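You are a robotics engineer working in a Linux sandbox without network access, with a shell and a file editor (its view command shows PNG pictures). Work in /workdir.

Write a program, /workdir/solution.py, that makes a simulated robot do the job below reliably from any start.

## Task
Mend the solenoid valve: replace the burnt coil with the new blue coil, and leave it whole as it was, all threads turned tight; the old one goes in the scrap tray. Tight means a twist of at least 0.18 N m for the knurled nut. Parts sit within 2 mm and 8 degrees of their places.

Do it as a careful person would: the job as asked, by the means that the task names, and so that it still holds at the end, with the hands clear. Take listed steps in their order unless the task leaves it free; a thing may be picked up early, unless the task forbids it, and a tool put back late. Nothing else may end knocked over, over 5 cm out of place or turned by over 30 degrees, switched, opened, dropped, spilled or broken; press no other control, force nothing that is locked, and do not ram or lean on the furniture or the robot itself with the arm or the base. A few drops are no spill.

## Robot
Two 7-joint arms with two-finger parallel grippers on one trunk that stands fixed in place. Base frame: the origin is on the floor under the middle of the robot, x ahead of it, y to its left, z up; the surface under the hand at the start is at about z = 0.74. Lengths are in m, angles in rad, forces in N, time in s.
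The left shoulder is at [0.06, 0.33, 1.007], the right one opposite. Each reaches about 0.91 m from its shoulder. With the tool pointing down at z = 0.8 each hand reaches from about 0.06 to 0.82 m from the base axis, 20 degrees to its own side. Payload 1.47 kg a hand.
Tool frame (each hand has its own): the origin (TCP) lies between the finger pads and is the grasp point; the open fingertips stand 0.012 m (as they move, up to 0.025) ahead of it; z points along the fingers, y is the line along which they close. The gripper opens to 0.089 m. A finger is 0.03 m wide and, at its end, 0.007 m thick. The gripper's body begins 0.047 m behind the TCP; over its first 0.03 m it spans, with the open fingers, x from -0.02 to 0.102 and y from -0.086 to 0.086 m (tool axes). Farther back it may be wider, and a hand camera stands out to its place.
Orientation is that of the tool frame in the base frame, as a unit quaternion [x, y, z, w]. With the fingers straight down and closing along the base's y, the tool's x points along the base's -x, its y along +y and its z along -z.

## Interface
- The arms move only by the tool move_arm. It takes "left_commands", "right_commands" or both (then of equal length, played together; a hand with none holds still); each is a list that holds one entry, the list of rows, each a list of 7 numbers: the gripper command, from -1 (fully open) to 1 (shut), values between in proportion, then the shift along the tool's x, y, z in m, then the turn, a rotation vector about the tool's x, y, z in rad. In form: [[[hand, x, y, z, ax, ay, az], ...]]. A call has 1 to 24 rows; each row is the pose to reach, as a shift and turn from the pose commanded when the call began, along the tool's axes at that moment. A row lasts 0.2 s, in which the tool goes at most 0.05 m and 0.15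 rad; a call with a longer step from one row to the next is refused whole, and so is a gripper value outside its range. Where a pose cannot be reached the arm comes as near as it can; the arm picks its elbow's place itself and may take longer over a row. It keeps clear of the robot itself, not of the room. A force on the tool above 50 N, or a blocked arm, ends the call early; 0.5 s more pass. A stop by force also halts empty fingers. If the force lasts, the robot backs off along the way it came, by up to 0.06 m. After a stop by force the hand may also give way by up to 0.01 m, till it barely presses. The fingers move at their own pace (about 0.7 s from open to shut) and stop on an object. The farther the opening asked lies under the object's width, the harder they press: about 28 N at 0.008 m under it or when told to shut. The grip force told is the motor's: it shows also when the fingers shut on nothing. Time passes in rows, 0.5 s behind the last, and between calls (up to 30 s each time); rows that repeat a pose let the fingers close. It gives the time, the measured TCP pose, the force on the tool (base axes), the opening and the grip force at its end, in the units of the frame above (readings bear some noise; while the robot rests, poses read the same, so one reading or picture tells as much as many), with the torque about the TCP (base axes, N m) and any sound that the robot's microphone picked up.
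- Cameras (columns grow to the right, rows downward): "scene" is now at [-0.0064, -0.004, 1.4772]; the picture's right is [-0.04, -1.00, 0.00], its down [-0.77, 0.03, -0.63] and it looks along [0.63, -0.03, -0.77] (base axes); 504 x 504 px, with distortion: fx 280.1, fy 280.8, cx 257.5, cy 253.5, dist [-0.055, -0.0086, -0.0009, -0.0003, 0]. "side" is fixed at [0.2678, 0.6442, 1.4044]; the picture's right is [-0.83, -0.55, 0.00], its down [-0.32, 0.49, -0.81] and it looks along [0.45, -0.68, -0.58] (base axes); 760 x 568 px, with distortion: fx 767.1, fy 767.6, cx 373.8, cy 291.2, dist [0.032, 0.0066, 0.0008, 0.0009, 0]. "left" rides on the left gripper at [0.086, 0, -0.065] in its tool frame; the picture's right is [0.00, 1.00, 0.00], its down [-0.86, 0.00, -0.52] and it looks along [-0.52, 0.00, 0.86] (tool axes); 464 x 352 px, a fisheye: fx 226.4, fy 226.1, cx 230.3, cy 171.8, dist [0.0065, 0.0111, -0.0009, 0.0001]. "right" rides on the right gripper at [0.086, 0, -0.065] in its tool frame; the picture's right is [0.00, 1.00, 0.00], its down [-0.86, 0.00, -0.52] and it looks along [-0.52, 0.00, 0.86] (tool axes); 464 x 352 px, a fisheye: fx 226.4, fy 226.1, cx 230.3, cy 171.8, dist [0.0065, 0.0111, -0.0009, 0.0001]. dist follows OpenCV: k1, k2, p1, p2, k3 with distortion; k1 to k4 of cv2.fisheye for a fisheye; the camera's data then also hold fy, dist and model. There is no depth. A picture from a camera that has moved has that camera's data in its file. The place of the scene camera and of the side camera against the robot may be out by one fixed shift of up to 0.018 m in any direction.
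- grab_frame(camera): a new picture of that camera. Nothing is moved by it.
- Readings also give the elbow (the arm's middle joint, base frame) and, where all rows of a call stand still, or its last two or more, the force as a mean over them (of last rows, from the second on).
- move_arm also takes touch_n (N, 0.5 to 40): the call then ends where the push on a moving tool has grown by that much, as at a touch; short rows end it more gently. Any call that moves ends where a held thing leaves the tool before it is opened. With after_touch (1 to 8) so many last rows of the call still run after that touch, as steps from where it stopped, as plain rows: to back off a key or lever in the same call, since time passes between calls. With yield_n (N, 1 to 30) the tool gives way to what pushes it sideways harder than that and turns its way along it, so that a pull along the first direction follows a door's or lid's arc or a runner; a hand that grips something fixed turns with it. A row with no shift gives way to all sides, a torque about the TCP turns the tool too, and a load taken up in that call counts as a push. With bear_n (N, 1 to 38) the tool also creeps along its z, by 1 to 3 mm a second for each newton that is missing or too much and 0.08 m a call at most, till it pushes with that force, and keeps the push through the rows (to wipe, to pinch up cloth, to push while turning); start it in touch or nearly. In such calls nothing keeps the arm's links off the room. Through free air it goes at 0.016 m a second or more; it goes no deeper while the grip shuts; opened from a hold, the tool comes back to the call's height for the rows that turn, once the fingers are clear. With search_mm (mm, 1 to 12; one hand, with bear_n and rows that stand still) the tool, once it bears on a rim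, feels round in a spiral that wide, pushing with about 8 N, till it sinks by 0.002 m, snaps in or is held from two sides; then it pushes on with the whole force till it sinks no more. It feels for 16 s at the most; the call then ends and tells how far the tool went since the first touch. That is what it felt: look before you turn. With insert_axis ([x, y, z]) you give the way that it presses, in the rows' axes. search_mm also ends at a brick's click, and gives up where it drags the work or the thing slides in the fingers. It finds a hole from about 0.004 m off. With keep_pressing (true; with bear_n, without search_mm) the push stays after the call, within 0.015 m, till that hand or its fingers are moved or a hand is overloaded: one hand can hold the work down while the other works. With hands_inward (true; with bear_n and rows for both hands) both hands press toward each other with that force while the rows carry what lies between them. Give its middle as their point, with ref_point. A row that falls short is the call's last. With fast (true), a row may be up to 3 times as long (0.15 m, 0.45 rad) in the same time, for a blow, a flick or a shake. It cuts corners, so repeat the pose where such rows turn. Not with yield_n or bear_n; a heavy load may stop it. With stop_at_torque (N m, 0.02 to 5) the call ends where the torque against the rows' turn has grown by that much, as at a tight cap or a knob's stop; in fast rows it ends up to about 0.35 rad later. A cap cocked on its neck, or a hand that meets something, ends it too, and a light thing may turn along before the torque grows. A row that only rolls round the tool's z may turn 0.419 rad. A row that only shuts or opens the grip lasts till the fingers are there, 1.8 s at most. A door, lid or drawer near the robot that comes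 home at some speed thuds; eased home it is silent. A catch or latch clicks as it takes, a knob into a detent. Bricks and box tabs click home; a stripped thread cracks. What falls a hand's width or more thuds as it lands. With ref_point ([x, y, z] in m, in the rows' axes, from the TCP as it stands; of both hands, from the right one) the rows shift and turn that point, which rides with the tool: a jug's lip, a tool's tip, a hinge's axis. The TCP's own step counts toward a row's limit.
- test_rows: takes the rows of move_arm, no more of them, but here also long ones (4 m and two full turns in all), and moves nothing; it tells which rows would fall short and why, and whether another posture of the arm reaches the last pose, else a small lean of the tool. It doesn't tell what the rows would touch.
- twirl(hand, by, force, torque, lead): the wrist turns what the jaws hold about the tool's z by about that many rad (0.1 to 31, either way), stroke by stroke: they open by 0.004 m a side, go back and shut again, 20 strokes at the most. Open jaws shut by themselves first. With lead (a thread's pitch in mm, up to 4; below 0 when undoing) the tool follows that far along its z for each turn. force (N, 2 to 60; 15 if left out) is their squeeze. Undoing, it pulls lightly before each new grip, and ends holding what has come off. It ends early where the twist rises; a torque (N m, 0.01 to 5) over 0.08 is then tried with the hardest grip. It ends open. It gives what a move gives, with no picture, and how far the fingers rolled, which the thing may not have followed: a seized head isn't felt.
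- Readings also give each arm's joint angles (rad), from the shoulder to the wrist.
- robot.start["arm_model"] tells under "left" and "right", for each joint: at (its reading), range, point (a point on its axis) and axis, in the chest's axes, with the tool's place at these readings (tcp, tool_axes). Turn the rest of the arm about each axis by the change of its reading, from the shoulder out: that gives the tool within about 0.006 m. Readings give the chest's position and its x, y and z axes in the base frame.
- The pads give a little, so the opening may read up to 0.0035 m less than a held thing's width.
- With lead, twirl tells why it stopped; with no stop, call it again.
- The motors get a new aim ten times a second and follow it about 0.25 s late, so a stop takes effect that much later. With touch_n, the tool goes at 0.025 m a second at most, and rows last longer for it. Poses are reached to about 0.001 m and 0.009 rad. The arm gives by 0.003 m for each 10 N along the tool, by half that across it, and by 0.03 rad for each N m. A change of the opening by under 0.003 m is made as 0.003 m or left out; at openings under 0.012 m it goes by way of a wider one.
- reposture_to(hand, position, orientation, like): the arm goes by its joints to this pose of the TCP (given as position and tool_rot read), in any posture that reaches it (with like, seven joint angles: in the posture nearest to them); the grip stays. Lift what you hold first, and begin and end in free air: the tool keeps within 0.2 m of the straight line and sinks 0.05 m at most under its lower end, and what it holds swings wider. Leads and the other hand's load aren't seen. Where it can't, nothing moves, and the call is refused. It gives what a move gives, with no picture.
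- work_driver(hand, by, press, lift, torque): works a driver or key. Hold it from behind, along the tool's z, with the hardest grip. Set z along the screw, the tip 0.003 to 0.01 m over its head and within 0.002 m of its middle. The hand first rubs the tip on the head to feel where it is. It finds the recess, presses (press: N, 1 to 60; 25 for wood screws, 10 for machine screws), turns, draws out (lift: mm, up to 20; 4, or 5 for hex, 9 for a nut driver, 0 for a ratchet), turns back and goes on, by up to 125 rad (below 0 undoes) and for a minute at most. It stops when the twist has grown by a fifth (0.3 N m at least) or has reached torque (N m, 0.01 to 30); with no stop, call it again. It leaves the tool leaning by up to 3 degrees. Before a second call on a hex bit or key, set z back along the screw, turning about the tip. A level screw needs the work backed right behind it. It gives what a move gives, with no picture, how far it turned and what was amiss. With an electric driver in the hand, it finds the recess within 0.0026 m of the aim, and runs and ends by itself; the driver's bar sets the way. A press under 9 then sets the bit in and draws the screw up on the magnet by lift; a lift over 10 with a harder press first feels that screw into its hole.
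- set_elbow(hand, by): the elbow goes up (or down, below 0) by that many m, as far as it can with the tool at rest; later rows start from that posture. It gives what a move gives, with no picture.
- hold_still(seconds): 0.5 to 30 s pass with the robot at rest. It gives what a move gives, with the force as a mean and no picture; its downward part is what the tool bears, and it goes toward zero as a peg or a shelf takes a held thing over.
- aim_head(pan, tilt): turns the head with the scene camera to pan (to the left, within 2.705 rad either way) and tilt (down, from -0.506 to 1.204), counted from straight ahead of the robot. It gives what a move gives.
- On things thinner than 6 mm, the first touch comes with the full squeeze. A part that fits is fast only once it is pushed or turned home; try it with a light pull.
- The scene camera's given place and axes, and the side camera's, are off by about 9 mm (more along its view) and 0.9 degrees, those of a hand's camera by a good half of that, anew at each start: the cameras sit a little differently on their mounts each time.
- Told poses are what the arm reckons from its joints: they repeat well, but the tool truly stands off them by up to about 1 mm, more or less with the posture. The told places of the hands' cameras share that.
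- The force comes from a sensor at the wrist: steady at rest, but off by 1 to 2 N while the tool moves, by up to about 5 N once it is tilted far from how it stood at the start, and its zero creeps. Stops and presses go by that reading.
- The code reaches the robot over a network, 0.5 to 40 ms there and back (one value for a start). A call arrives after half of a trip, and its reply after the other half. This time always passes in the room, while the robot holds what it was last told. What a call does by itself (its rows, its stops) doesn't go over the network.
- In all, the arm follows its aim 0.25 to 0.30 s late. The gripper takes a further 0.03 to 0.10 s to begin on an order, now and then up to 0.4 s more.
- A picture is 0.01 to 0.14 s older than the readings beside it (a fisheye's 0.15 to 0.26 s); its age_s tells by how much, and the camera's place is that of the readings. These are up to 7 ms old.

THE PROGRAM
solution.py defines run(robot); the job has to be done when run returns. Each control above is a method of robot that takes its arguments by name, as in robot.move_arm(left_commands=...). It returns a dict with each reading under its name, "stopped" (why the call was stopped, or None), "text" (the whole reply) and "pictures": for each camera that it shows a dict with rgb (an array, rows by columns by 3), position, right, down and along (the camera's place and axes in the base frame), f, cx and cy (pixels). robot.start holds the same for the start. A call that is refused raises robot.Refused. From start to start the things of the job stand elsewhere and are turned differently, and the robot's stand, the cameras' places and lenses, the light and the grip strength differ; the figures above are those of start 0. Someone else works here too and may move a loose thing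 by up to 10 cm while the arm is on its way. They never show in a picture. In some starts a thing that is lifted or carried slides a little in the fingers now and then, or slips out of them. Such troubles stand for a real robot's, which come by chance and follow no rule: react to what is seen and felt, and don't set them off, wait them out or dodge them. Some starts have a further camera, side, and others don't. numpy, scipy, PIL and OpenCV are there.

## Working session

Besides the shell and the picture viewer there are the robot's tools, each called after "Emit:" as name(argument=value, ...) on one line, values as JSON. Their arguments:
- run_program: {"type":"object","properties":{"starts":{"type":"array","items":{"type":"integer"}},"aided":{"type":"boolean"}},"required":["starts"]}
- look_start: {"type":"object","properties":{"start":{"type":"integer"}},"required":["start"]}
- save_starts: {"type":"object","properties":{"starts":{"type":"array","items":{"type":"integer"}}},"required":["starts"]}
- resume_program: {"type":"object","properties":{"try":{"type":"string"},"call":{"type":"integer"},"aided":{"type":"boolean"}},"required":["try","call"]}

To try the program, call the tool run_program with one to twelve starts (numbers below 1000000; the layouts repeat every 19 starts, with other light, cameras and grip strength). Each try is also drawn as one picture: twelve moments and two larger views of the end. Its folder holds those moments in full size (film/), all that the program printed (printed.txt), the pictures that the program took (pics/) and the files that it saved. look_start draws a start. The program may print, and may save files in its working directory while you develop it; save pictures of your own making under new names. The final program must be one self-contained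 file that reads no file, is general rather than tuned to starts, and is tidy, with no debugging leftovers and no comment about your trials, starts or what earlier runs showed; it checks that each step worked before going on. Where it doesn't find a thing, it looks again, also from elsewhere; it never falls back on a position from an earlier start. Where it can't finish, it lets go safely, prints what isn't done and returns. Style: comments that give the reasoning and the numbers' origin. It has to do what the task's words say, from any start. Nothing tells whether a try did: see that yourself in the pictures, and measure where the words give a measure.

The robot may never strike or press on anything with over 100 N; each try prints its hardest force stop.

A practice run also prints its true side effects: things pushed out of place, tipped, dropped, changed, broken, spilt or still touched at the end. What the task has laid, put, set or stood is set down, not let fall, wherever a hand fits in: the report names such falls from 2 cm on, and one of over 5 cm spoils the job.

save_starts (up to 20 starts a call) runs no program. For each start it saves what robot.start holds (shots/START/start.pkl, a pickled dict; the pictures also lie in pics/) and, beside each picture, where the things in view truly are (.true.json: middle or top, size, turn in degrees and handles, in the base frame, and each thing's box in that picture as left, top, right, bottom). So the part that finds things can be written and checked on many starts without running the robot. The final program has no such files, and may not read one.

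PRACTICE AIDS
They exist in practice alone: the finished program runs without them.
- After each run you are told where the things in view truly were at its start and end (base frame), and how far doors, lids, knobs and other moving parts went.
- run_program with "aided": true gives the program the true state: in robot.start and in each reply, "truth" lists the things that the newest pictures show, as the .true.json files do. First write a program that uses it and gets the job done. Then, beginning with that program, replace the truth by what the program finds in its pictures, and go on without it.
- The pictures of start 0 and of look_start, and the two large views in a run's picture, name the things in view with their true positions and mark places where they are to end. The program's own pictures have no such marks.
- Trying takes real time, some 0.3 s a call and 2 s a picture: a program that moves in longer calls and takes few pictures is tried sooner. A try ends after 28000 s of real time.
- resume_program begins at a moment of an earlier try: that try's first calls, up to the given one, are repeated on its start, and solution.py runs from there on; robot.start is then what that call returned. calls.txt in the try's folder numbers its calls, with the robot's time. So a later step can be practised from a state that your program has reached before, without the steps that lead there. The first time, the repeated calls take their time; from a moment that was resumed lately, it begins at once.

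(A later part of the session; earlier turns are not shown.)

Emit:
run_program(starts=[0], aided=true)

```text
start 0: the program ran to its end; ended at 12 s after 10 calls; force stops 1, the hardest at 50 N; side effects: valve nut1 is still touched; picture: runs/004_start0/film.png
truly, at the start (base frame, m): grey coil middle [0.62, 0.151, 0.801], turned -90.0 degrees; blue coil middle [0.716, 0.081, 0.761], turned 28.0 degrees; clamp bridge middle [0.627, 0.115, 0.838], turned -90.0 degrees; knurled nut middle [0.627, 0.151, 0.84], turned -90.0 degrees; knurled nut middle [0.627, 0.079, 0.84], turned -90.0 degrees; burnt coil middle [0.62, 0.079, 0.801], turned -90.0 degrees; scrap tray inside top [0.61, -0.075, 0.744], turned -111.0 degrees; scrap tray middle [0.61, -0.075, 0.755], turned -111.0 degrees; ribbed parts board middle [0.627, 0.345, 0.75], turned -90.0 degrees
truly, at the end (base frame, m): grey coil middle [0.62, 0.151, 0.801], turned -90.0 degrees; blue coil middle [0.716, 0.081, 0.761], turned 28.0 degrees; clamp bridge middle [0.627, 0.115, 0.838], turned -90.0 degrees; knurled nut middle [0.627, 0.151, 0.84], turned -90.0 degrees; knurled nut middle [0.627, 0.079, 0.84], turned 4.0 degrees; burnt coil middle [0.62, 0.079, 0.801], turned -90.0 degrees; scrap tray inside top [0.61, -0.075, 0.744], turned -111.0 degrees; scrap tray middle [0.61, -0.075, 0.755], turned -111.0 degrees; valve leaflet middle [0.864, 0.191, 0.873], turned -90.0 degrees; ribbed parts board middle [0.627, 0.345, 0.75], turned -90.0 degrees
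 clock: 4.3 | position: [0.6276, 0.0791, 0.8602] | tool_rot: [-0.344, 0.939, 0.001, -0.001] | ft_force: [-0.1, 0.3, 0.1] | ft_torque: [-0.1, -0.02, 0.0] | grip_width: 0.0347 | finger_force: 0.0
grip clock: 5.7 | position: [0.6273, 0.0792, 0.8602] | tool_rot: [-0.345, 0.938, 0.0, -0.001] | ft_force: [0.0, 0.4, 0.3] | mean force: [0.39, 0.35, 0.18] | ft_torque: [0.03, 0.0, 0.03] | grip_width: 0.0281 | finger_force: 27.4
turn clock: 9.2 | position: [0.6272, 0.0791, 0.8605] | tool_rot: [0.939, -0.344, -0.002, -0.001] | ft_force: [-0.4, 2.6, 2.3] | mean force: [-0.37, 2.15, 1.83] | ft_torque: [-0.01, 0.04, -0.03] | grip_width: 0.0277 | finger_force: 26.2
pull clock: 10.5 | position: [0.6271, 0.0791, 0.8605] | tool_rot: [0.939, -0.343, 0.0, -0.001] | ft_force: [1.3, 2.7, -1.4] | mean force: [1.36, 2.49, -1.09] | ft_torque: [-0.09, 0.17, -0.01] | grip_width: 0.0277 | finger_force: 26.7
[1.178, 1.011, -1.192, 1.443, 0.944, 1.325, -0.775]
    T knurled nut [0.627, 0.151, 0.84] -90.0 0 [0.832, 0.848]
    T knurled nut [0.627, 0.079, 0.84] 7.0 0 [0.832, 0.848]
 clock: 11.5 | position: [0.6254, 0.0802, 0.8735] | tool_rot: [0.939, -0.345, 0.0, -0.006] | ft_force: [1.5, 2.1, 4.3] | ft_torque: [0.02, -0.09, 0.02] | grip_width: 0.0152 | finger_force: 0.0 | stops so far: 1, the hardest at 50 N | stopped in row 1 (left hand): the force on the tool passed its limit at 50 N (the readings are from after the stop); the commanded pose is now the measured one
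    T knurled nut [0.627, 0.151, 0.84] -90.0 0 [0.832, 0.848]
    T knurled nut [0.627, 0.079, 0.84] 4.0 0 [0.832, 0.848]
```

```bash
cd /workdir; cat > dev/base.py <<'EOF'
import numpy as np, cv2, pickle, os
from scipy.spatial.transform import Rotation as Rot

def down(yaw):
    return Rot.from_euler('z', yaw).as_matrix() @ np.diag([-1., 1., -1.])

class Arm:
    def __init__(s, robot, side, st, g=-1.0):
        s.robot, s.side, s.st = robot, side, st
        s.g = g
        s.sync()
    def sync(s):
        s.cp, s.cR = s.p, s.R
    def upd(s, r):
        s.st.update({k: v for k, v in r.items()})
        return r
    @property
    def p(s): return np.array(s.st[s.side + '_position'])
    @property
    def f(s): return np.array(s.st[s.side + '_ft_force'])
    @property
    def R(s): return Rot.from_quat(s.st[s.side + '_tool_rot']).as_matrix()
    def rows(s, p, R, step=0.045, rstep=0.14, hold=0):
        d = s.cR.T @ (np.array(p) - s.cp)
        w = Rot.from_matrix(s.cR.T @ R).as_rotvec()
        n = max(1, int(np.ceil(max(np.linalg.norm(d) / step, np.linalg.norm(w) / rstep))))
        return [[s.g, *(d * k / n), *(w * k / n)] for k in list(range(1, n + 1)) + [n] * hold]
    def call(s, rows, **kw):
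        r = s.upd(s.robot.move_arm(**{s.side + '_commands': [[[float(x) for x in r] for r in rows]]}, **kw))
        if r['stopped'] or 'bear_n' in kw or 'yield_n' in kw: s.sync()
        else:
            s.cp = s.cp + s.cR @ np.array(rows[-1][1:4]); s.cR = s.cR @ Rot.from_rotvec(rows[-1][4:]).as_matrix()
        return r
    def go(s, p, R=None, step=0.045, hold=0, rstep=0.14, **kw):
        R = s.cR if R is None else R
        while True:
            rows = s.rows(p, R, step, rstep, hold=hold)
            r = s.call(rows[:24], **kw)
            if len(rows) <= 24 or r['stopped']: return r
    def grip(s, w):
        s.g = float(np.clip(1 - 2 * w / 0.089, -1, 1))
        return s.call([[s.g, 0, 0, 0, 0, 0, 0]])
    def still(s, n=3, **kw):
        return s.call([[s.g, 0, 0, 0, 0, 0, 0]] * n, **kw)

def tip(w):
    return 0.012 - 0.042039 + np.sqrt(0.055**2 - (w / 2 - 0.009)**2)

def show(r, side='left', tag=''):
    keep = [l for l in r['text'].split('\n') if not l.startswith(('right' if side == 'left' else 'left', 'chest', 'head', side + '_elbow', side + '_joint', side + ' joints', side + '_tool_rot'))]
    R = Rot.from_quat(r[side + '_tool_rot']).as_matrix()
    print(tag, ' | '.join(keep).replace(side + '_', '').replace('position', 'p').replace('ft_', '').replace('clock', 't').replace('grip_width', 'w').replace('finger_force', 'gf'), '| yaw %.1f' % np.degrees(np.arctan2(-R[0, 1], R[1, 1])))

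def truth(r, *names):
    print('    T', '; '.join(f"{t['name']} {t.get('centre')} {t['yaw']} {t.get('tilt')}" for t in r['truth'] if any(n in t['name'] for n in names)))
EOF
cat dev/base.py > solution.py; cat >> solution.py <<'EOF'

def run(robot):
    st = dict(robot.start)
    L = Arm(robot, 'left', st)
    c = np.array([0.627, 0.079, 0.84])
    a0, a1 = np.radians(40), np.radians(140)
    L.go(c + [0, 0, 0.08], down(a0))
    L.grip(0.035); L.sync()
    z = 0.835 + tip(0.028)
    r = L.go([0.627, 0.079, z], down(a0)); show(r)
    for k in range(20):
        r = L.grip(0.02); show(r, tag='grip')
        z += 0.0004
        r = L.go([0.627, 0.079, z], down(a1), hold=2); show(r, tag='turn')
        z0 = L.p[2]
        r = L.go([0.627, 0.079, z + 0.0025], down(a1), hold=3); show(r, tag='pull')
        truth(robot.grab_frame(camera='left'), 'nut')
        if L.p[2] > z + 0.002: break
        r = L.go([0.627, 0.079, z], down(a1))
        L.grip(0.035)
        r = L.go([0.627, 0.079, z], down(a0))
    r = L.go(L.cp + [0, 0, 0.03], touch_n=8); show(r)
    truth(robot.grab_frame(camera='left'), 'nut')
    robot.grab_frame(camera='side')
EOF
```

```text
(no output)
```

Emit:
run_program(starts=[0], aided=true)

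```text
start 0: the program ran to its end; ended at 225 s after 146 calls; force stops 0; side effects: none; picture: runs/005_start0/film.png
truly, at the start (base frame, m): grey coil middle [0.62, 0.151, 0.801], turned -90.0 degrees; blue coil middle [0.716, 0.081, 0.761], turned 28.0 degrees; clamp bridge middle [0.627, 0.115, 0.838], turned -90.0 degrees; knurled nut middle [0.627, 0.151, 0.84], turned -90.0 degrees; knurled nut middle [0.627, 0.079, 0.84], turned -90.0 degrees; burnt coil middle [0.62, 0.079, 0.801], turned -90.0 degrees; scrap tray inside top [0.61, -0.075, 0.744], turned -111.0 degrees; scrap tray middle [0.61, -0.075, 0.755], turned -111.0 degrees; ribbed parts board middle [0.627, 0.345, 0.75], turned -90.0 degrees
truly, at the end (base frame, m): grey coil middle [0.62, 0.151, 0.801], turned -90.0 degrees; blue coil middle [0.716, 0.081, 0.761], turned 28.0 degrees; clamp bridge middle [0.627, 0.115, 0.838], turned -90.0 degrees; knurled nut middle [0.627, 0.151, 0.84], turned -90.0 degrees; knurled nut middle [0.627, 0.079, 0.847], turned 104.0 degrees; burnt coil middle [0.62, 0.079, 0.801], turned -90.0 degrees; scrap tray inside top [0.61, -0.075, 0.744], turned -111.0 degrees; scrap tray middle [0.61, -0.075, 0.755], turned -111.0 degrees; valve leaflet middle [0.864, 0.191, 0.873], turned -90.0 degrees; ribbed parts board middle [0.627, 0.345, 0.75], turned -90.0 degrees
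 -0.62] | torque: [-0.04, 0.09, 0.0] | w: 0.0285 | gf: 28.0 | yaw 40.2
turn t: 185.2 | p: [0.6277, 0.0788, 0.8666] | force: [1.2, 0.8, -0.4] | mean force: [1.68, 0.81, -0.4] | torque: [-0.12, 0.09, 0.04] | w: 0.0285 | gf: 27.5 | yaw 140.0
pull t: 186.5 | p: [0.6276, 0.0788, 0.8666] | force: [6.4, -0.2, -6.2] | mean force: [6.47, -0.31, -5.79] | torque: [-0.17, 0.06, 0.04] | w: 0.0285 | gf: 27.5 | yaw 140.0
    T knurled nut [0.627, 0.151, 0.84] -90.0 0; knurled nut [0.627, 0.079, 0.846] 165.0 0
grip t: 192.3 | p: [0.6274, 0.0793, 0.8667] | force: [-1.1, 1.3, 0.2] | mean force: [-0.46, 0.89, -0.1] | torque: [-0.04, 0.09, -0.01] | w: 0.0285 | gf: 23.0 | yaw 39.9
turn t: 195.8 | p: [0.6272, 0.0794, 0.8671] | force: [0.3, 0.6, -0.6] | mean force: [0.29, 0.61, -0.61] | torque: [-0.07, 0.08, 0.03] | w: 0.0285 | gf: 22.7 | yaw 140.1
pull t: 197.2 | p: [0.6272, 0.0794, 0.8671] | force: [1.2, 0.4, -5.7] | mean force: [1.58, 0.33, -5.04] | torque: [-0.08, 0.07, 0.03] | w: 0.0285 | gf: 22.3 | yaw 140.0
    T knurled nut [0.627, 0.151, 0.84] -90.0 0; knurled nut [0.627, 0.079, 0.846] -95.0 0
grip t: 202.8 | p: [0.6272, 0.0793, 0.8675] | force: [0.6, 0.3, -0.5] | mean force: [-0.08, 0.59, -0.33] | torque: [-0.03, 0.12, 0.01] | w: 0.0277 | gf: 25.2 | yaw 40.2
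turn t: 206.3 | p: [0.6273, 0.0792, 0.868] | force: [0.3, 0.8, -0.5] | mean force: [0.35, 0.88, -0.57] | torque: [-0.09, 0.06, 0.04] | w: 0.0277 | gf: 24.6 | yaw 140.1
pull t: 207.6 | p: [0.6273, 0.0792, 0.868] | force: [1.0, 0.7, -5.7] | mean force: [1.45, 0.6, -4.95] | torque: [-0.11, 0.03, 0.04] | w: 0.0277 | gf: 25.4 | yaw 140.0
    T knurled nut [0.627, 0.151, 0.84] -90.0 0; knurled nut [0.627, 0.079, 0.847] 5.0 0
grip t: 213.8 | p: [0.6267, 0.0788, 0.8674] | force: [0.5, 0.4, -0.7] | mean force: [0.51, 0.36, -0.61] | torque: [-0.08, 0.08, 0.0] | w: 0.0285 | gf: 27.7 | yaw 40.3
turn t: 217.3 | p: [0.6272, 0.0788, 0.8677] | force: [0.3, 0.5, -0.7] | mean force: [0.3, 0.59, -0.66] | torque: [-0.07, 0.06, 0.03] | w: 0.0285 | gf: 27.8 | yaw 140.1
pull t: 218.6 | p: [0.6272, 0.0788, 0.8677] | force: [1.4, 0.3, -8.3] | mean force: [1.92, 0.2, -7.11] | torque: [-0.08, 0.01, 0.03] | w: 0.0285 | gf: 27.4 | yaw 140.1
    T knurled nut [0.627, 0.151, 0.84] -90.0 0; knurled nut [0.627, 0.079, 0.847] 104.0 0
 t: 225.1 | p: [0.6272, 0.0787, 0.8984] | force: [0.4, 0.8, -0.8] | torque: [-0.12, 0.05, 0.0] | w: 0.0343 | gf: 0.1 | yaw 40.2
    T knurled nut [0.627, 0.151, 0.84] -90.0 0; knurled nut [0.627, 0.079, 0.847] 104.0 0
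```

```bash
cd /workdir; tail -5 runs/005_start0/calls.txt; head -12 runs/005_start0/printed.txt | cut -c1-200; cat dev/base.py > solution.py; cat >> solution.py <<'EOF'

def run(robot):
    st = dict(robot.start)
    L = Arm(robot, 'left', st, g=1-2*0.035/0.089)
    a0, a1 = np.radians(40), np.radians(140)
    z = 0.835 + tip(0.028) + 0.0072
    r = L.go([0.627, 0.079, z], down(a0)); show(r)
    for k in range(20):
        r = L.grip(0.02)
        z += 0.00035
        r = L.go([0.627, 0.079, z], down(a1), hold=2, rstep=0.4); show(r, tag='turn')
        z0 = L.p[2]
        r = L.go([0.627, 0.079, z + 0.0025], down(a1), hold=3); show(r, tag='pull')
        if L.p[2] > z + 0.0018: break
        r = L.go([0.627, 0.079, z], down(a1))
        L.grip(0.035)
        r = L.go([0.627, 0.079, z], down(a0), rstep=0.4)
    truth(robot.grab_frame(camera='left'), 'nut')
    r = L.go(L.cp + [0, 0, 0.03], touch_n=8); show(r)
    truth(robot.grab_frame(camera='left'), 'nut')
    robot.grab_frame(camera='side')
EOF
```

```text
142 220.3 s move_arm
143 223.4 s move_arm
144 225.1 s move_arm
145 225.1 s grab_frame
146 225.1 s grab_frame
 t: 4.3 | p: [0.6276, 0.0791, 0.8602] | force: [-0.1, 0.3, 0.1] | torque: [-0.1, -0.02, 0.0] | w: 0.0347 | gf: 0.0 | yaw 40.2
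grip t: 5.7 | p: [0.6273, 0.0792, 0.8602] | force: [0.0, 0.4, 0.3] | mean force: [0.39, 0.35, 0.18] | torque: [0.03, 0.0, 0.03] | w: 0.0281 | gf: 27.4 | yaw 40.4
turn t: 9.2 | p: [0.6272, 0.0792, 0.8605] | force: [0.2, 0.2, 0.0] | mean force: [0.35, 0.28, 0.02] | torque: [-0.01, -0.01, 0.03] | w: 0.0277 | gf: 26.2 | yaw 140.1
pull t: 10.5 | p: [0.6272, 0.0792, 0.8605] | force: [0.8, 0.1, -5.3] | mean force: [1.29, -0.05, -4.62] | torque: [-0.04, -0.02, 0.03] | w: 0.0277 | gf: 26.2 | yaw 140.0
    T knurled nut [0.627, 0.151, 0.84] -90.0 0; knurled nut [0.627, 0.079, 0.84] 7.0 0
grip t: 16.7 | p: [0.6269, 0.0789, 0.8603] | force: [-0.5, -0.1, -0.1] | mean force: [-0.02, 0.07, -0.29] | torque: [0.04, -0.05, 0.0] | w: 0.0285 | gf: 27.9 | yaw 40.2
turn t: 20.2 | p: [0.6274, 0.0788, 0.8606] | force: [0.5, 0.0, -0.2] | mean force: [0.78, 0.3, -0.26] | torque: [0.05, -0.01, 0.01] | w: 0.0285 | gf: 27.5 | yaw 140.2
pull t: 21.5 | p: [0.6274, 0.0788, 0.8606] | force: [2.6, -0.4, -5.5] | mean force: [2.63, -0.37, -5.5] | torque: [0.0, -0.05, 0.02] | w: 0.0285 | gf: 27.5 | yaw 140.2
    T knurled nut [0.627, 0.151, 0.84] -90.0 0; knurled nut [0.627, 0.079, 0.841] 107.0 0
grip t: 27.7 | p: [0.627, 0.079, 0.8611] | force: [-0.2, 0.5, 0.0] | mean force: [-0.46, 0.62, 0.02] | torque: [-0.02, -0.01, 0.01] | w: 0.0285 | gf: 27.5 | yaw 40.2
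turn t: 31.2 | p: [0.6274, 0.079, 0.8617] | force: [-0.2, 0.5, 0.4] | mean force: [0.21, 0.65, 0.18] | torque: [0.0, -0.07, 0.02] | w: 0.0285 | gf: 27.3 | yaw 140.1
pull t: 32.5 | p: [0.6274, 0.079, 0.8617] | force: [1.3, 0.3, -5.3] | mean force: [1.2, 0.36, -4.25] | torque: [-0.09, -0.04, 0.02] | w: 0.0285 | gf: 27.3 | yaw 140.0
```

Emit:
resume_program(try="005_start0", call=143, aided=true)

```text
start 0: the program ran to its end; ended at 246 s after 20 calls; force stops 0; side effects: valve nut1 is still touched; picture: runs/006_start0/film.png
truly, at the start (base frame, m): grey coil middle [0.62, 0.151, 0.801], turned -90.0 degrees; blue coil middle [0.716, 0.081, 0.761], turned 28.0 degrees; clamp bridge middle [0.627, 0.115, 0.838], turned -90.0 degrees; knurled nut middle [0.627, 0.151, 0.84], turned -90.0 degrees; knurled nut middle [0.627, 0.079, 0.84], turned -90.0 degrees; burnt coil middle [0.62, 0.079, 0.801], turned -90.0 degrees; scrap tray inside top [0.61, -0.075, 0.744], turned -111.0 degrees; scrap tray middle [0.61, -0.075, 0.755], turned -111.0 degrees; ribbed parts board middle [0.627, 0.345, 0.75], turned -90.0 degrees
truly, at the end (base frame, m): grey coil middle [0.62, 0.151, 0.801], turned -90.0 degrees; blue coil middle [0.716, 0.081, 0.761], turned 28.0 degrees; clamp bridge middle [0.627, 0.115, 0.838], turned -90.0 degrees; knurled nut middle [0.627, 0.151, 0.84], turned -90.0 degrees; knurled nut middle [0.626, 0.079, 0.88], turned 46.0 degrees; burnt coil middle [0.62, 0.079, 0.801], turned -90.0 degrees; scrap tray inside top [0.61, -0.075, 0.744], turned -111.0 degrees; scrap tray middle [0.61, -0.075, 0.755], turned -111.0 degrees; valve leaflet middle [0.864, 0.191, 0.873], turned -90.0 degrees; ribbed parts board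 middle [0.627, 0.345, 0.75], turned -90.0 degrees
 t: 224.1 | p: [0.6262, 0.0791, 0.8671] | force: [0.6, 0.2, -0.7] | torque: [-0.04, 0.09, 0.01] | w: 0.0343 | gf: 0.0 | yaw 40.2
turn t: 227.5 | p: [0.6274, 0.079, 0.8674] | force: [3.0, -0.2, 0.6] | mean force: [3.11, -0.12, -0.2] | torque: [-0.03, 0.04, 0.01] | w: 0.0285 | gf: 27.4 | yaw 140.4
pull t: 228.8 | p: [0.6274, 0.079, 0.8674] | force: [5.3, -0.8, -4.2] | mean force: [5.28, -0.81, -4.25] | torque: [-0.05, -0.05, 0.0] | w: 0.0285 | gf: 26.9 | yaw 140.4
turn t: 235.0 | p: [0.6272, 0.0788, 0.8677] | force: [3.8, 0.1, -0.8] | mean force: [3.44, 0.13, -0.7] | torque: [-0.1, -0.03, 0.0] | w: 0.0277 | gf: 24.6 | yaw 140.4
pull t: 236.3 | p: [0.6264, 0.0793, 0.8693] | force: [1.4, 1.3, -1.2] | mean force: [1.69, 0.93, -1.14] | torque: [-0.04, 0.0, 0.01] | w: 0.0277 | gf: 25.3 | yaw 140.1
turn t: 242.8 | p: [0.6268, 0.079, 0.8673] | force: [0.6, 0.3, -0.5] | mean force: [0.58, 0.54, -0.51] | torque: [-0.08, 0.1, 0.01] | w: 0.0285 | gf: 27.6 | yaw 139.9
pull t: 244.1 | p: [0.6268, 0.0791, 0.8701] | force: [0.4, 0.4, -1.4] | mean force: [0.42, 0.35, -1.36] | torque: [-0.06, 0.05, 0.0] | w: 0.0285 | gf: 27.8 | yaw 139.8
    T knurled nut [0.627, 0.151, 0.84] -90.0 0; knurled nut [0.627, 0.079, 0.85] 46.0 0
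 t: 245.9 | p: [0.6268, 0.0789, 0.9002] | force: [0.6, 0.5, -1.5] | torque: [-0.08, 0.09, 0.0] | w: 0.0285 | gf: 27.0 | yaw 139.8
    T knurled nut [0.627, 0.151, 0.84] -90.0 0; knurled nut [0.626, 0.079, 0.88] 46.0 0
```

```bash
cd /workdir; cat > dev/cam.py <<'EOF'
import numpy as np, cv2, json
def load(path):
    d = json.load(open(path.replace('.png', '.json')))
    d = {k: (np.array(v) if isinstance(v, list) else v) for k, v in d.items()}
    d['rgb'] = cv2.imread(path)[:, :, ::-1].copy()
    return d
def proj(d, P):
    P = np.asarray(P, float) - d['position']
    x, y, z = P @ d['right'], P @ d['down'], P @ d['along']
    k = d['dist']
    if d['model'] == 'fisheye':
        r = np.hypot(x, y) + 1e-12; t = np.arctan2(r, z); t2 = t * t
        s = t * (1 + t2 * (k[0] + t2 * (k[1] + t2 * (k[2] + t2 * k[3])))) / r
        u, v = x * s, y * s
    else:
        x, y = x / z, y / z; r2 = x * x + y * y
        s = 1 + r2 * (k[0] + r2 * (k[1] + r2 * k[4]))
        u = x * s + 2 * k[2] * x * y + k[3] * (r2 + 2 * x * x); v = y * s + k[2] * (r2 + 2 * y * y) + 2 * k[3] * x * y
    return np.stack([d['f'] * u + d['cx'], d['fy'] * v + d['cy']], -1)
def ortho(d, c, z, half=(0.06, 0.06), res=0.00025):
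    """top view: up = +x, left = +y"""
    xs = c[0] + half[0] - np.arange(int(2 * half[0] / res) + 1) * res
    ys = c[1] + half[1] - np.arange(int(2 * half[1] / res) + 1) * res
    X, Y = np.meshgrid(xs, ys, indexing='ij')
    uv = proj(d, np.stack([X, Y, np.full_like(X, z)], -1)).astype(np.float32)
    return cv2.remap(d['rgb'], uv[..., 0], uv[..., 1], cv2.INTER_CUBIC)
def grid(im, half, res, step=0.01):
    im = im.copy()
    for i in range(-40, 41):
        r = int(round((half[0] - i * step) / res)); c = int(round((half[1] - i * step) / res))
        col = (0, 255, 255) if i == 0 else (255, 255, 255)
        if 0 <= r < im.shape[0]: im[r, ::3] = col
        if 0 <= c < im.shape[1]: im[::3, c] = col
    return im
EOF
python3 -c "
import sys; sys.path.insert(0,'dev')
from cam import *
d=load('runs/002_start0/pics/013_left.png')
h=(0.08,0.12)
a=grid(ortho(d,(0.627,0.345),0.76,h,0.0003),h,0.0003)
d=load('runs/002_start0/pics/004_left.png')
b=grid(ortho(d,(0.627,0.115),0.849,h,0.0003),h,0.0003)
cv2.imwrite('pics/a.png',np.hstack([a,b])[:,:,::-1])
"
```

```text
(no output)
```

View /workdir/pics/a.png

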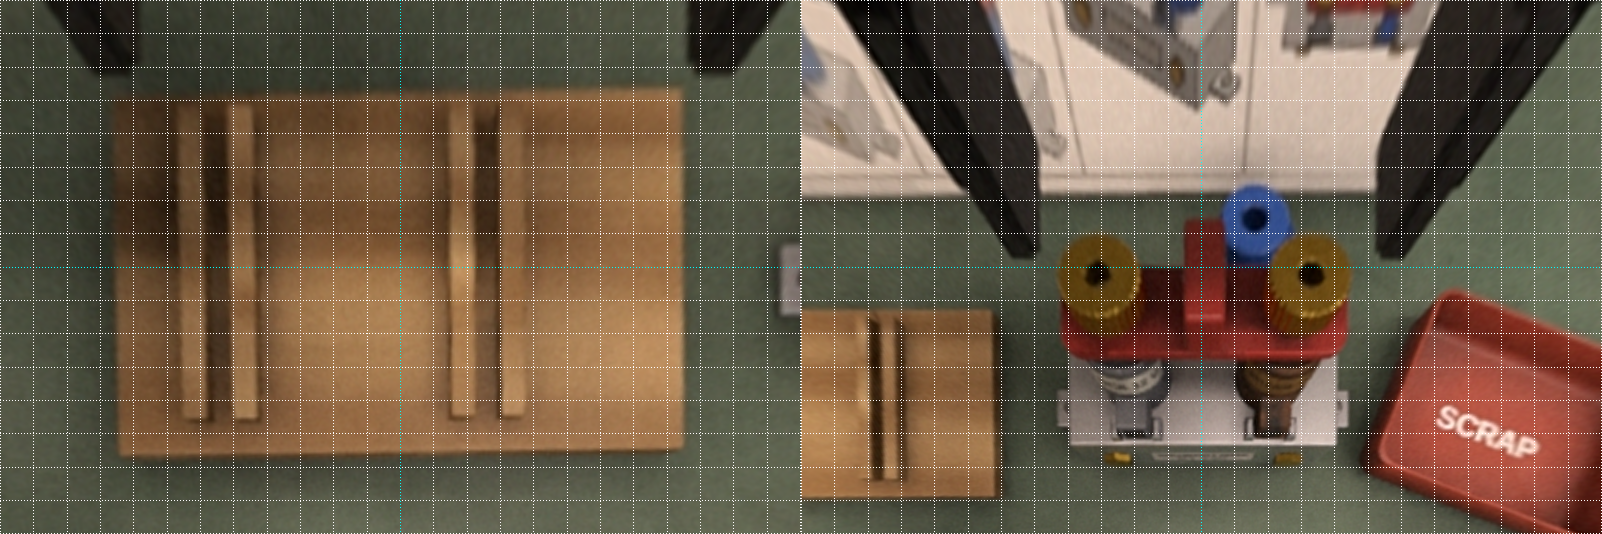

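```bash
cd /workdir; cat >> dev/base.py <<'EOF'

def look(L, *names):
    L.still(2)
    r = L.robot.grab_frame(camera=L.side)
    if names: truth(r, *names)
    return r

def unscrew(L, xy):
    a0, a1 = np.radians(40), np.radians(140)
    L.go([*xy, 0.92], down(a0)); L.grip(0.035); L.sync()
    z = 0.835 + tip(0.028)
    L.go([*xy, z], down(a0))
    go, gs = 1 - 2 * 0.035 / 0.089, 1 - 2 * 0.02 / 0.089
    lead = 0.00125 * (a1 - a0) / (2 * np.pi)
    for k in range(40):
        L.g = gs
        rows = [[gs, 0, 0, 0, 0, 0, 0]] + [[gs, 0, 0, -lead * i / 5, 0, 0, -(a1 - a0) * i / 5] for i in range(1, 6)]
        rows += [[gs, 0, 0, -lead - 0.0025, 0, 0, -(a1 - a0)]] * 3
        try: r = L.call(rows)
        except L.robot.Refused as e:
            print('refused', e)
            rows = [[gs, 0, 0, 0, 0, 0, 0]] + [[gs, 0, 0, 0, 0, 0, -(a1 - a0) * i / 5] for i in range(1, 6)]
            rows += [[gs, 0, 0, -lead - 0.0025, 0, 0, -(a1 - a0)]] * 3
            r = L.call(rows)
        z += lead
        print(k, round(L.p[2] - z, 4), L.f, r['left_grip_width'], end=' ; ')
        if L.p[2] > z + 0.0014 and L.f[2] > -3: break
        L.g = go
        rows = [[gs, 0, 0, 0.0025, 0, 0, 0]] * 2 + [[go, 0, 0, 0.0025, 0, 0, 0]] + [[go, 0, 0, 0.0025, 0, 0, (a1 - a0) * i / 5] for i in range(1, 6)]
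        L.call(rows)
    r = L.go(L.cp + [0, 0, 0.02], touch_n=8); show(r, tag='\n')
EOF
cat dev/base.py > solution.py; cat >> solution.py <<'EOF'

def run(robot):
    st = dict(robot.start)
    L = Arm(robot, 'left', st)
    vx, vy = 0.627, 0.115
    h = np.pi / 2
    for k, dy in enumerate((-0.036, 0.036)):
        unscrew(L, (vx, vy + dy))
        look(L, 'nut')
        L.go([vx, vy + dy, 0.92], down(h))
        spot = [(vx - 0.13, vy + 0.15), (vx, vy + 0.23 - 0.068)][k]
        L.go([*spot, 0.92])
        L.go([*spot, 0.80])
        r = L.go([*spot, 0.755], touch_n=3); show(r, tag='down')
        L.grip(0.04)
        L.go([*spot, 0.82]); look(L, 'nut')
        L.go([*spot, 0.92])
    L.go([vx, vy, 0.90], down(0)); L.grip(0.03); look(L, 'nut', 'bridge')
    L.go([vx, vy, 0.835 + tip(0.012)]); r = L.grip(0.004); show(r, tag='bridge'); look(L, 'bridge')
    r = L.go([vx, vy, 0.89], touch_n=8); show(r); look(L, 'bridge', 'ring')
    L.go([vx, vy, 0.92])
    spot = (vx - 0.13, vy + 0.26)
    L.go([*spot, 0.92]); L.go([*spot, 0.80])
    r = L.go([*spot, 0.755], touch_n=3); show(r, tag='down')
    L.grip(0.03); L.go([*spot, 0.82]); look(L, 'bridge'); L.go([*spot, 0.92])
    L.grip(0.045)
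    L.go([vx, vy - 0.036, 0.88], down(0)); r = look(L, 'ring'); print([t for t in r['truth'] if 'ring' in t['name']])
    robot.grab_frame(camera='side')
EOF
```

```text
(no output)
```

Emit:
run_program(starts=[0], aided=true)

```text
start 0: the program ran to its end; ended at 257 s after 136 calls; force stops 0; side effects: valve nut1 is still touched; picture: runs/007_start0/film.png
truly, at the start (base frame, m): grey coil middle [0.62, 0.151, 0.801], turned -90.0 degrees; blue coil middle [0.716, 0.081, 0.761], turned 28.0 degrees; clamp bridge middle [0.627, 0.115, 0.838], turned -90.0 degrees; knurled nut middle [0.627, 0.151, 0.84], turned -90.0 degrees; knurled nut middle [0.627, 0.079, 0.84], turned -90.0 degrees; burnt coil middle [0.62, 0.079, 0.801], turned -90.0 degrees; scrap tray inside top [0.61, -0.075, 0.744], turned -111.0 degrees; scrap tray middle [0.61, -0.075, 0.755], turned -111.0 degrees; ribbed parts board middle [0.627, 0.345, 0.75], turned -90.0 degrees
truly, at the end (base frame, m): grey coil middle [0.62, 0.151, 0.801], turned -90.0 degrees; blue coil middle [0.716, 0.081, 0.761], turned 28.0 degrees; clamp bridge middle [0.626, 0.116, 0.838], turned -90.0 degrees; knurled nut middle [0.627, 0.151, 0.84], turned -64.0 degrees; knurled nut middle [0.634, 0.094, 0.846], turned -1.0 degrees; burnt coil middle [0.62, 0.079, 0.801], turned -90.0 degrees; scrap tray inside top [0.61, -0.075, 0.744], turned -111.0 degrees; scrap tray middle [0.61, -0.075, 0.755], turned -111.0 degrees; valve leaflet middle [0.864, 0.191, 0.873], turned -90.0 degrees; ribbed parts board middle [0.627, 0.345, 0.75], turned -90.0 degrees
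 0.0005 [ 0.5  0.3 -1. ] 0.0285 ; 35 0.0005 [ 0.5  0.6 -0.9] 0.0277 ; 36 0.0008 [ 0.5  0.5 -1.1] 0.0285 ; 37 0.0002 [ 0.6  0.5 -1.2] 0.0285 ; 38 0.0001 [ 0.5  0.4 -1. ] 0.0277 ; 39 0.0007 [ 0.8  0.4 -1.2] 0.0285 ; 
 t: 201.7 | p: [0.6274, 0.0789, 0.8918] | force: [0.3, 0.4, -0.7] | torque: [-0.07, 0.05, 0.0] | w: 0.0343 | gf: 0.0 | yaw 39.9
    T knurled nut [0.627, 0.151, 0.84] -90.0 0; knurled nut [0.627, 0.079, 0.847] -46.0 0
down t: 209.8 | p: [0.498, 0.2666, 0.7645] | force: [0.1, 0.1, 0.5] | torque: [-0.06, 0.05, 0.0] | w: 0.0343 | gf: 0.0 | stopped in row 2 (left hand): the force on the tool changed by as much as was asked; the commanded pose now lies on the row's line, as far along as the tool got | yaw 89.8
    T knurled nut [0.627, 0.151, 0.84] -90.0 0; knurled nut [0.627, 0.079, 0.847] -46.0 0
0 0.0133 [-0.8  0.8  1.4] 0.0199 ; 
 t: 220.4 | p: [0.6303, 0.152, 0.8935] | force: [0.5, 0.4, -0.7] | torque: [-0.07, 0.06, 0.0] | w: 0.0199 | gf: 0.1 | yaw 69.2
    T knurled nut [0.627, 0.151, 0.84] -66.0 0; knurled nut [0.627, 0.079, 0.847] -46.0 0
down t: 226.4 | p: [0.6285, 0.2777, 0.7774] | force: [0.2, 0.7, -0.5] | torque: [-0.09, 0.04, 0.0] | w: 0.0199 | gf: 0.1 | stopped in row 2 (left hand): the force on the tool changed by as much as was asked; the commanded pose now lies on the row's line, as far along as the tool got | yaw 90.2
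    T knurled nut [0.627, 0.151, 0.84] -66.0 0; knurled nut [0.627, 0.079, 0.847] -46.0 0
    T clamp bridge [0.627, 0.115, 0.838] -90.0 0; knurled nut [0.627, 0.151, 0.84] -66.0 0; knurled nut [0.627, 0.079, 0.847] -46.0 0
bridge t: 236.6 | p: [0.6281, 0.1159, 0.8669] | force: [-0.9, 3.6, 10.4] | mean force: [-2.26, 3.48, 10.8] | torque: [-0.05, 0.04, -0.08] | w: 0.014 | gf: 24.3 | yaw -0.1
    T clamp bridge [0.628, 0.116, 0.839] -90.0 0
 t: 238.9 | p: [0.6266, 0.116, 0.8671] | force: [0.3, 2.5, 0.2] | torque: [-0.14, 0.05, -0.04] | w: 0.014 | gf: 24.3 | stopped in row 1 (left hand): the force on the tool changed by as much as was asked; the commanded pose now lies on the row's line, as far along as the tool got | yaw -0.2
    T clamp bridge [0.626, 0.116, 0.839] -90.0 0
down t: 248.7 | p: [0.498, 0.3756, 0.7649] | force: [0.1, 0.5, 0.1] | torque: [-0.09, 0.07, 0.0] | w: 0.0043 | gf: 0.1 | stopped in row 1 (left hand): the force on the tool changed by as much as was asked; the commanded pose now lies on the row's line, as far along as the tool got | yaw -0.2
    T clamp bridge [0.626, 0.116, 0.838] -90.0 0
    T 
[]
```

```bash
cd /workdir; head -c 1700 runs/007_start0/printed.txt; echo; head -12 runs/007_start0/calls.txt; grep -n "" runs/007_start0/calls.txt | sed -n 84,104p
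```

```text
0 -0.0007 [ 0.6  0.1 -5.7] 0.0277 ; 1 0.0002 [ 1.1  0.  -5.1] 0.0285 ; 2 -0.0006 [ 1.7  0.3 -7.4] 0.0285 ; 3 -0.0001 [ 1.1  0.1 -5.2] 0.0277 ; 4 0.0 [ 1.2  0.3 -5. ] 0.0285 ; 5 -0.0003 [ 1.1 -0.4 -4.8] 0.0285 ; 6 -0.0007 [ 1.2  0.1 -7.9] 0.0277 ; 7 -0.0006 [ 1.2  0.  -7.6] 0.0285 ; 8 -0.0006 [ 1.1  0.  -4.9] 0.0281 ; 9 -0.0006 [ 1.   0.1 -5.2] 0.0277 ; 10 -0.0006 [ 0.8  0.4 -5.1] 0.0285 ; 11 -0.0007 [ 1.   0.1 -5.3] 0.0281 ; 12 -0.001 [ 0.9 -0.1 -7.8] 0.0277 ; 13 -0.001 [ 1.5 -0.2 -7.8] 0.0285 ; 14 -0.0008 [-2.2  0.9 -4.1] 0.0281 ; 15 -0.0011 [-1.8  2.2 -2.9] 0.0277 ; 16 -0.0007 [-1.4  2.2 -3.5] 0.0285 ; 17 -0.0008 [ 1.1  0.2 -5.3] 0.0281 ; 18 -0.0009 [-2.1  1.  -3.6] 0.0277 ; 19 -0.0009 [ 1.2  0.  -5.3] 0.0285 ; 20 -0.0006 [ 1.5  0.4 -5. ] 0.0281 ; 21 0.0009 [ 0.4  0.3 -1. ] 0.0277 ; 22 0.0007 [ 0.3  0.5 -0.9] 0.0285 ; 23 0.0013 [ 0.2  0.2 -0.9] 0.0281 ; 24 0.0005 [ 0.   0.4 -1.2] 0.0277 ; 25 0.001 [ 0.3  0.4 -0.9] 0.0285 ; 26 0.0011 [ 0.2  0.5 -1.3] 0.0281 ; 27 0.0012 [ 0.   0.3 -0.8] 0.0277 ; 28 0.001 [ 0.1  0.3 -0.9] 0.0285 ; 29 0.0011 [ 0.3  0.3 -0.9] 0.0285 ; 30 0.0001 [ 0.3  0.6 -1.1] 0.0281 ; 31 0.0007 [ 0.2  0.3 -0.9] 0.0285 ; 32 0.0007 [ 0.2  0.3 -0.9] 0.0281 ; 33 0.0009 [ 0.3  0.6 -0.9] 0.0285 ; 34 0.0005 [ 0.5  0.3 -1. ] 0.0285 ; 35 0.0005 [ 0.5  0.6 -0.9] 0.0277 ; 36 0.0008 [ 0.5  0.5 -1.1] 0.0285 ; 37 0.0002 [ 0.6  0.5 -1.2] 0.0285 ; 38 0.0001 [ 0.5  0.4 -1. ] 0.0277 ; 39 0.0007 [ 0.8  0.4 -1.2] 0.0285 ; 
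 t: 201.7 | p: [0.6274, 0.0789, 0.8918] | force: [0.3, 0.4, -0.7] | torque: [-0.07, 0.05, 0.0] | w: 0.0343 | gf: 0.0 | yaw 39.9
    T knurled nut [0.627, 0.151, 0.84] -90.0 0; knurled nut [0.627, 0.079, 0.847] -46.0 0
down t: 209.8 | p: [0.498, 0.2666, 0.76
1 2.9 s move_arm
2 4.7 s move_arm
3 5.6 s move_arm
4 8.2 s move_arm
5 10.6 s move_arm
6 13.1 s move_arm
7 15.5 s move_arm
8 18.0 s move_arm
9 20.3 s move_arm
10 22.8 s move_arm
11 25.1 s move_arm
12 27.7 s move_arm
84:84 201.7 s move_arm
85:85 202.7 s move_arm
86:86 202.7 s grab_frame
87:87 204.6 s move_arm
88:88 206.4 s move_arm
89:89 207.6 s move_arm
90:90 209.8 s move_arm
91:91 210.7 s move_arm
92:92 211.6 s move_arm
93:93 212.5 s move_arm
94:94 212.5 s grab_frame
95:95 213.7 s move_arm
96:96 215.6 s move_arm
97:97 216.5 s move_arm
98:98 217.4 s move_arm
99:99 219.1 s move_arm
100:100 220.4 s move_arm
101:101 221.3 s move_arm
102:102 221.3 s grab_frame
103:103 222.4 s move_arm
104:104 223.5 s move_arm
```

```bash
cd /workdir; cat dev/base.py > solution.py; cat >> solution.py <<'EOF'

def run(robot):
    st = dict(robot.start)
    print(st['text'])
    L = Arm(robot, 'left', st)
    a0, a1 = np.radians(40), np.radians(140)
    go, gs = 1 - 2 * 0.035 / 0.089, 1 - 2 * 0.02 / 0.089
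    lead = 0.00125 * (a1 - a0) / (2 * np.pi)
    rows = [[gs, 0, 0, 0, 0, 0, 0]] + [[gs, 0, 0, -lead * i / 5, 0, 0, -(a1 - a0) * i / 5] for i in range(1, 6)]
    rows += [[gs, 0, 0, -lead - 0.0025, 0, 0, -(a1 - a0)]] * 3
    print(robot.test_rows(left_commands=[[[float(x) for x in r] for r in rows]])['text'])
    r = L.call(rows); print(r['text'])
EOF
```

```text
(no output)
```

Emit:
resume_program(try="007_start0", call=98)

```text
start 0: the program ran to its end; ended at 219 s after 2 calls; force stops 0; side effects: valve nut0 is still touched; picture: runs/008_start0/film.png
truly, at the start (base frame, m): grey coil middle [0.62, 0.151, 0.801], turned -90.0 degrees; blue coil middle [0.716, 0.081, 0.761], turned 28.0 degrees; clamp bridge middle [0.627, 0.115, 0.838], turned -90.0 degrees; knurled nut middle [0.627, 0.151, 0.84], turned -90.0 degrees; knurled nut middle [0.627, 0.079, 0.84], turned -90.0 degrees; burnt coil middle [0.62, 0.079, 0.801], turned -90.0 degrees; scrap tray inside top [0.61, -0.075, 0.744], turned -111.0 degrees; scrap tray middle [0.61, -0.075, 0.755], turned -111.0 degrees; ribbed parts board middle [0.627, 0.345, 0.75], turned -90.0 degrees
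truly, at the end (base frame, m): grey coil middle [0.62, 0.151, 0.801], turned -90.0 degrees; blue coil middle [0.716, 0.081, 0.761], turned 28.0 degrees; clamp bridge middle [0.627, 0.115, 0.838], turned -90.0 degrees; knurled nut middle [0.627, 0.151, 0.84], turned -66.0 degrees; knurled nut middle [0.627, 0.079, 0.847], turned -46.0 degrees; burnt coil middle [0.62, 0.079, 0.801], turned -90.0 degrees; scrap tray inside top [0.61, -0.075, 0.744], turned -111.0 degrees; ribbed parts board middle [0.627, 0.345, 0.75], turned -90.0 degrees; valve leaflet middle [0.864, 0.191, 0.873], turned -90.0 degrees; scrap tray middle [0.61, -0.075, 0.755], turned -111.0 degrees
clock: 217.4
left_position: [0.6301, 0.1471, 0.8727]
left_tool_rot: [-0.338, 0.941, -0.012, 0.005]
left_ft_force: [-1.9, -3.1, 18.9]
left_ft_torque: [-0.37, 0.21, -0.04]
left_grip_width: 0.0363
left_finger_force: 4.1
left_joint angles: [1.065, 0.78, -1.021, 1.597, 0.731, 1.161, -2.576]
left_elbow: [0.209, 0.1539, 1.196]
right_position: [0.4378, -0.1486, 1.037]
right_tool_rot: [0.0, 1.0, 0.0, 0.0]
right_ft_force: [0.0, -0.2, 0.0]
right_ft_torque: [0.02, 0.0, -0.02]
right_grip_width: 0.0889
right_finger_force: 0.1
right_joint angles: [1.471, -0.342, -0.888, 2.046, -0.271, 1.326, -2.461]
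right_elbow: [0.094, -0.401, 1.294]
left joints allow a turn about the tool's z of: [0.698, -5.76]
chest position: [-0.0004, -0.0004, 1.007]
chest axes: [[1.0, 0.0, 0.0005], [0.0, 1.0, 0.0002], [-0.0005, -0.0002, 1.0]]
head pan, tilt: [-0.042, 0.887]
every row is in reach
clock: 219.1
left_position: [0.6297, 0.1523, 0.8733]
left_tool_rot: [-0.569, 0.823, 0.001, -0.002]
left_ft_force: [-0.8, 0.8, 1.4]
left_ft_torque: [-0.03, 0.12, 0.0]
left_grip_width: 0.0199
left_finger_force: 1.0
left_joint angles: [1.091, 0.846, -1.103, 1.566, 0.789, 1.234, -2.086]
left_elbow: [0.21, 0.1429, 1.1831]
right_position: [0.4383, -0.1484, 1.0368]
right_tool_rot: [0.0, 1.0, 0.0, 0.0]
right_ft_force: [0.3, 0.0, -0.1]
right_ft_torque: [-0.01, 0.04, -0.01]
right_grip_width: 0.0889
right_finger_force: 0.1
right_joint angles: [1.471, -0.342, -0.888, 2.046, -0.271, 1.326, -2.461]
right_elbow: [0.094, -0.401, 1.294]
left joints allow a turn about the tool's z of: [1.222, -5.236]
chest position: [0.0, -0.0002, 1.007]
chest axes: [[1.0, 0.0, 0.0], [0.0, 1.0, 0.0], [0.0, 0.0, 1.0]]
head pan, tilt: [-0.042, 0.887]
stopped in row 3 (left hand): the held thing left the tool; the commanded pose is now the measured one
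```

```bash
cd /workdir; cat dev/base.py > solution.py; cat >> solution.py <<'EOF'

def run(robot):
    st = dict(robot.start)
    L = Arm(robot, 'left', st, g=1-2*0.04/0.089)
    def rep(tag):
        print(tag, 't', st['clock'], np.round((L.p - L.cp) * 1000, 1), np.round(Rot.from_matrix(L.R @ L.cR.T).as_rotvec() * 1000, 0), st['left_joint angles'])
    a0 = np.radians(40)
    L.go([0.497, 0.265, 0.92]); rep('up')
    L.go([0.627, 0.151, 0.92], down(a0)); rep('over')
    for k in range(4): L.still(1); rep('  still')
    for tgt, yaw in [((0.627, 0.151, 0.89), 40), ((0.627, 0.151, 0.95), 40), ((0.5, 0.3, 0.95), 90), ((0.627, 0.079, 0.92), 90), ((0.627, 0.079, 0.89), 90), ((0.628, 0.079, 0.89), 90), ((0.628, 0.0795, 0.89), 90), ((0.628, 0.0795, 0.8925), 90), ((0.627, 0.079, 0.89), 0), ((0.627, 0.079, 0.89), 180)]:
        L.go(tgt, down(np.radians(yaw))); rep(str(tgt) + str(yaw))
        for k in range(2): L.still(1); rep('  still')
EOF
```

```text
(no output)
```

Emit:
resume_program(try="007_start0", call=93)

```text
start 0: the program ran to its end; ended at 249 s after 36 calls; force stops 0; side effects: none; picture: runs/009_start0/film.png
truly, at the start (base frame, m): grey coil middle [0.62, 0.151, 0.801], turned -90.0 degrees; blue coil middle [0.716, 0.081, 0.761], turned 28.0 degrees; clamp bridge middle [0.627, 0.115, 0.838], turned -90.0 degrees; knurled nut middle [0.627, 0.151, 0.84], turned -90.0 degrees; knurled nut middle [0.627, 0.079, 0.84], turned -90.0 degrees; burnt coil middle [0.62, 0.079, 0.801], turned -90.0 degrees; scrap tray inside top [0.61, -0.075, 0.744], turned -111.0 degrees; scrap tray middle [0.61, -0.075, 0.755], turned -111.0 degrees; ribbed parts board middle [0.627, 0.345, 0.75], turned -90.0 degrees
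truly, at the end (base frame, m): grey coil middle [0.62, 0.151, 0.801], turned -90.0 degrees; blue coil middle [0.716, 0.081, 0.761], turned 28.0 degrees; clamp bridge middle [0.627, 0.115, 0.838], turned -90.0 degrees; knurled nut middle [0.627, 0.151, 0.84], turned -90.0 degrees; knurled nut middle [0.627, 0.079, 0.847], turned -46.0 degrees; burnt coil middle [0.62, 0.079, 0.801], turned -90.0 degrees; scrap tray inside top [0.61, -0.075, 0.744], turned -111.0 degrees; scrap tray middle [0.61, -0.075, 0.755], turned -111.0 degrees; valve leaflet middle [0.864, 0.191, 0.873], turned -90.0 degrees; ribbed parts board middle [0.627, 0.345, 0.75], turned -90.0 degrees
 0.642, 1.342, -2.513]
(0.5, 0.3, 0.95)90 t 224.9 [ 0.  -0.3  0. ] [-6.  0. -6.] [1.658, 0.579, -1.785, 2.14, 0.614, 1.211, -1.986]
  still t 225.7 [-0.5  0.1  0.4] [-4.  1. -6.] [1.658, 0.579, -1.785, 2.14, 0.611, 1.213, -1.986]
  still t 226.4 [-0.4  0.2  0.5] [-4.  1.  3.] [1.656, 0.581, -1.785, 2.138, 0.613, 1.215, -1.979]
(0.627, 0.079, 0.92)90 t 228.2 [-0.3 -0.4 -1.1] [-1.  4.  3.] [1.14, 0.894, -1.161, 1.367, 0.813, 1.398, -1.578]
  still t 228.9 [-0.8 -0.  -0.5] [-4.  1.  3.] [1.145, 0.89, -1.164, 1.375, 0.815, 1.393, -1.581]
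  still t 229.6 [-0.8  0.1 -0.5] [-4.  1.  3.] [1.145, 0.89, -1.164, 1.375, 0.815, 1.393, -1.581]
(0.627, 0.079, 0.89)90 t 230.3 [-0.3 -0.4  0.1] [-4.  1.  3.] [1.145, 0.913, -1.131, 1.419, 0.833, 1.328, -1.593]
  still t 231.1 [-0.8 -0.2 -0.4] [-4.  1.  3.] [1.147, 0.913, -1.131, 1.421, 0.833, 1.328, -1.595]
  still t 231.8 [-0.7 -0.2 -0.3] [-4.  1.  3.] [1.147, 0.913, -1.131, 1.421, 0.833, 1.328, -1.595]
(0.628, 0.079, 0.89)90 t 232.5 [-0.8 -0.2 -0.4] [-4.  1.  3.] [1.141, 0.915, -1.129, 1.415, 0.833, 1.33, -1.593]
  still t 233.2 [-0.7 -0.2 -0.3] [-4.  1.  3.] [1.143, 0.915, -1.129, 1.415, 0.833, 1.33, -1.593]
  still t 233.9 [-0.7 -0.2 -0.3] [-4.  1.  3.] [1.143, 0.915, -1.129, 1.415, 0.833, 1.33, -1.593]
(0.628, 0.0795, 0.89)90 t 234.6 [-0.9  0.2 -0.4] [-4.  1.  3.] [1.141, 0.913, -1.129, 1.417, 0.833, 1.328, -1.595]
  still t 235.3 [-0.9  0.1 -0.4] [-4.  1.  3.] [1.141, 0.913, -1.129, 1.417, 0.833, 1.328, -1.595]
  still t 236.0 [-0.9  0.1 -0.4] [-4.  1.  3.] [1.141, 0.913, -1.129, 1.417, 0.833, 1.328, -1.595]
(0.628, 0.0795, 0.8925)90 t 236.8 [-0.1  0.6 -0.2] [-4.  1.  3.] [1.138, 0.911, -1.129, 1.41, 0.829, 1.335, -1.593]
  still t 237.5 [-0.5  0.3 -0.2] [-4.  1.  3.] [1.14, 0.911, -1.129, 1.412, 0.829, 1.333, -1.593]
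  still t 238.2 [-0.5  0.3 -0.2] [-4.  1.  3.] [1.14, 0.911, -1.129, 1.412, 0.829, 1.333, -1.593]
(0.627, 0.079, 0.89)0 t 241.1 [-0.4 -0.2 -0.5] [ 2.  4. -4.] [1.026, 0.77, -0.878, 1.435, 0.606, 1.223, -3.065]
  still t 241.8 [-0.2  0.3 -0.4] [ 2.  4. -0.] [1.028, 0.77, -0.88, 1.435, 0.606, 1.223, -3.061]
  still t 242.5 [-0.2  0.3 -0.4] [ 2.  4. -0.] [1.028, 0.77, -0.88, 1.435, 0.606, 1.223, -3.061]
(0.627, 0.079, 0.89)180 t 247.6 [-0.6  0.1 -0.1] [-0. -2.  0.] [1.199, 1.03, -1.292, 1.407, 0.986, 1.421, -0.086]
  still t 248.3 [-0.8  0.1  0.1] [-0. -2. -4.] [1.199, 1.03, -1.292, 1.407, 0.986, 1.421, -0.089]
  still t 249.1 [-0.8  0.2  0.1] [-0. -2. -4.] [1.199, 1.03, -1.292, 1.407, 0.986, 1.421, -0.089]
```

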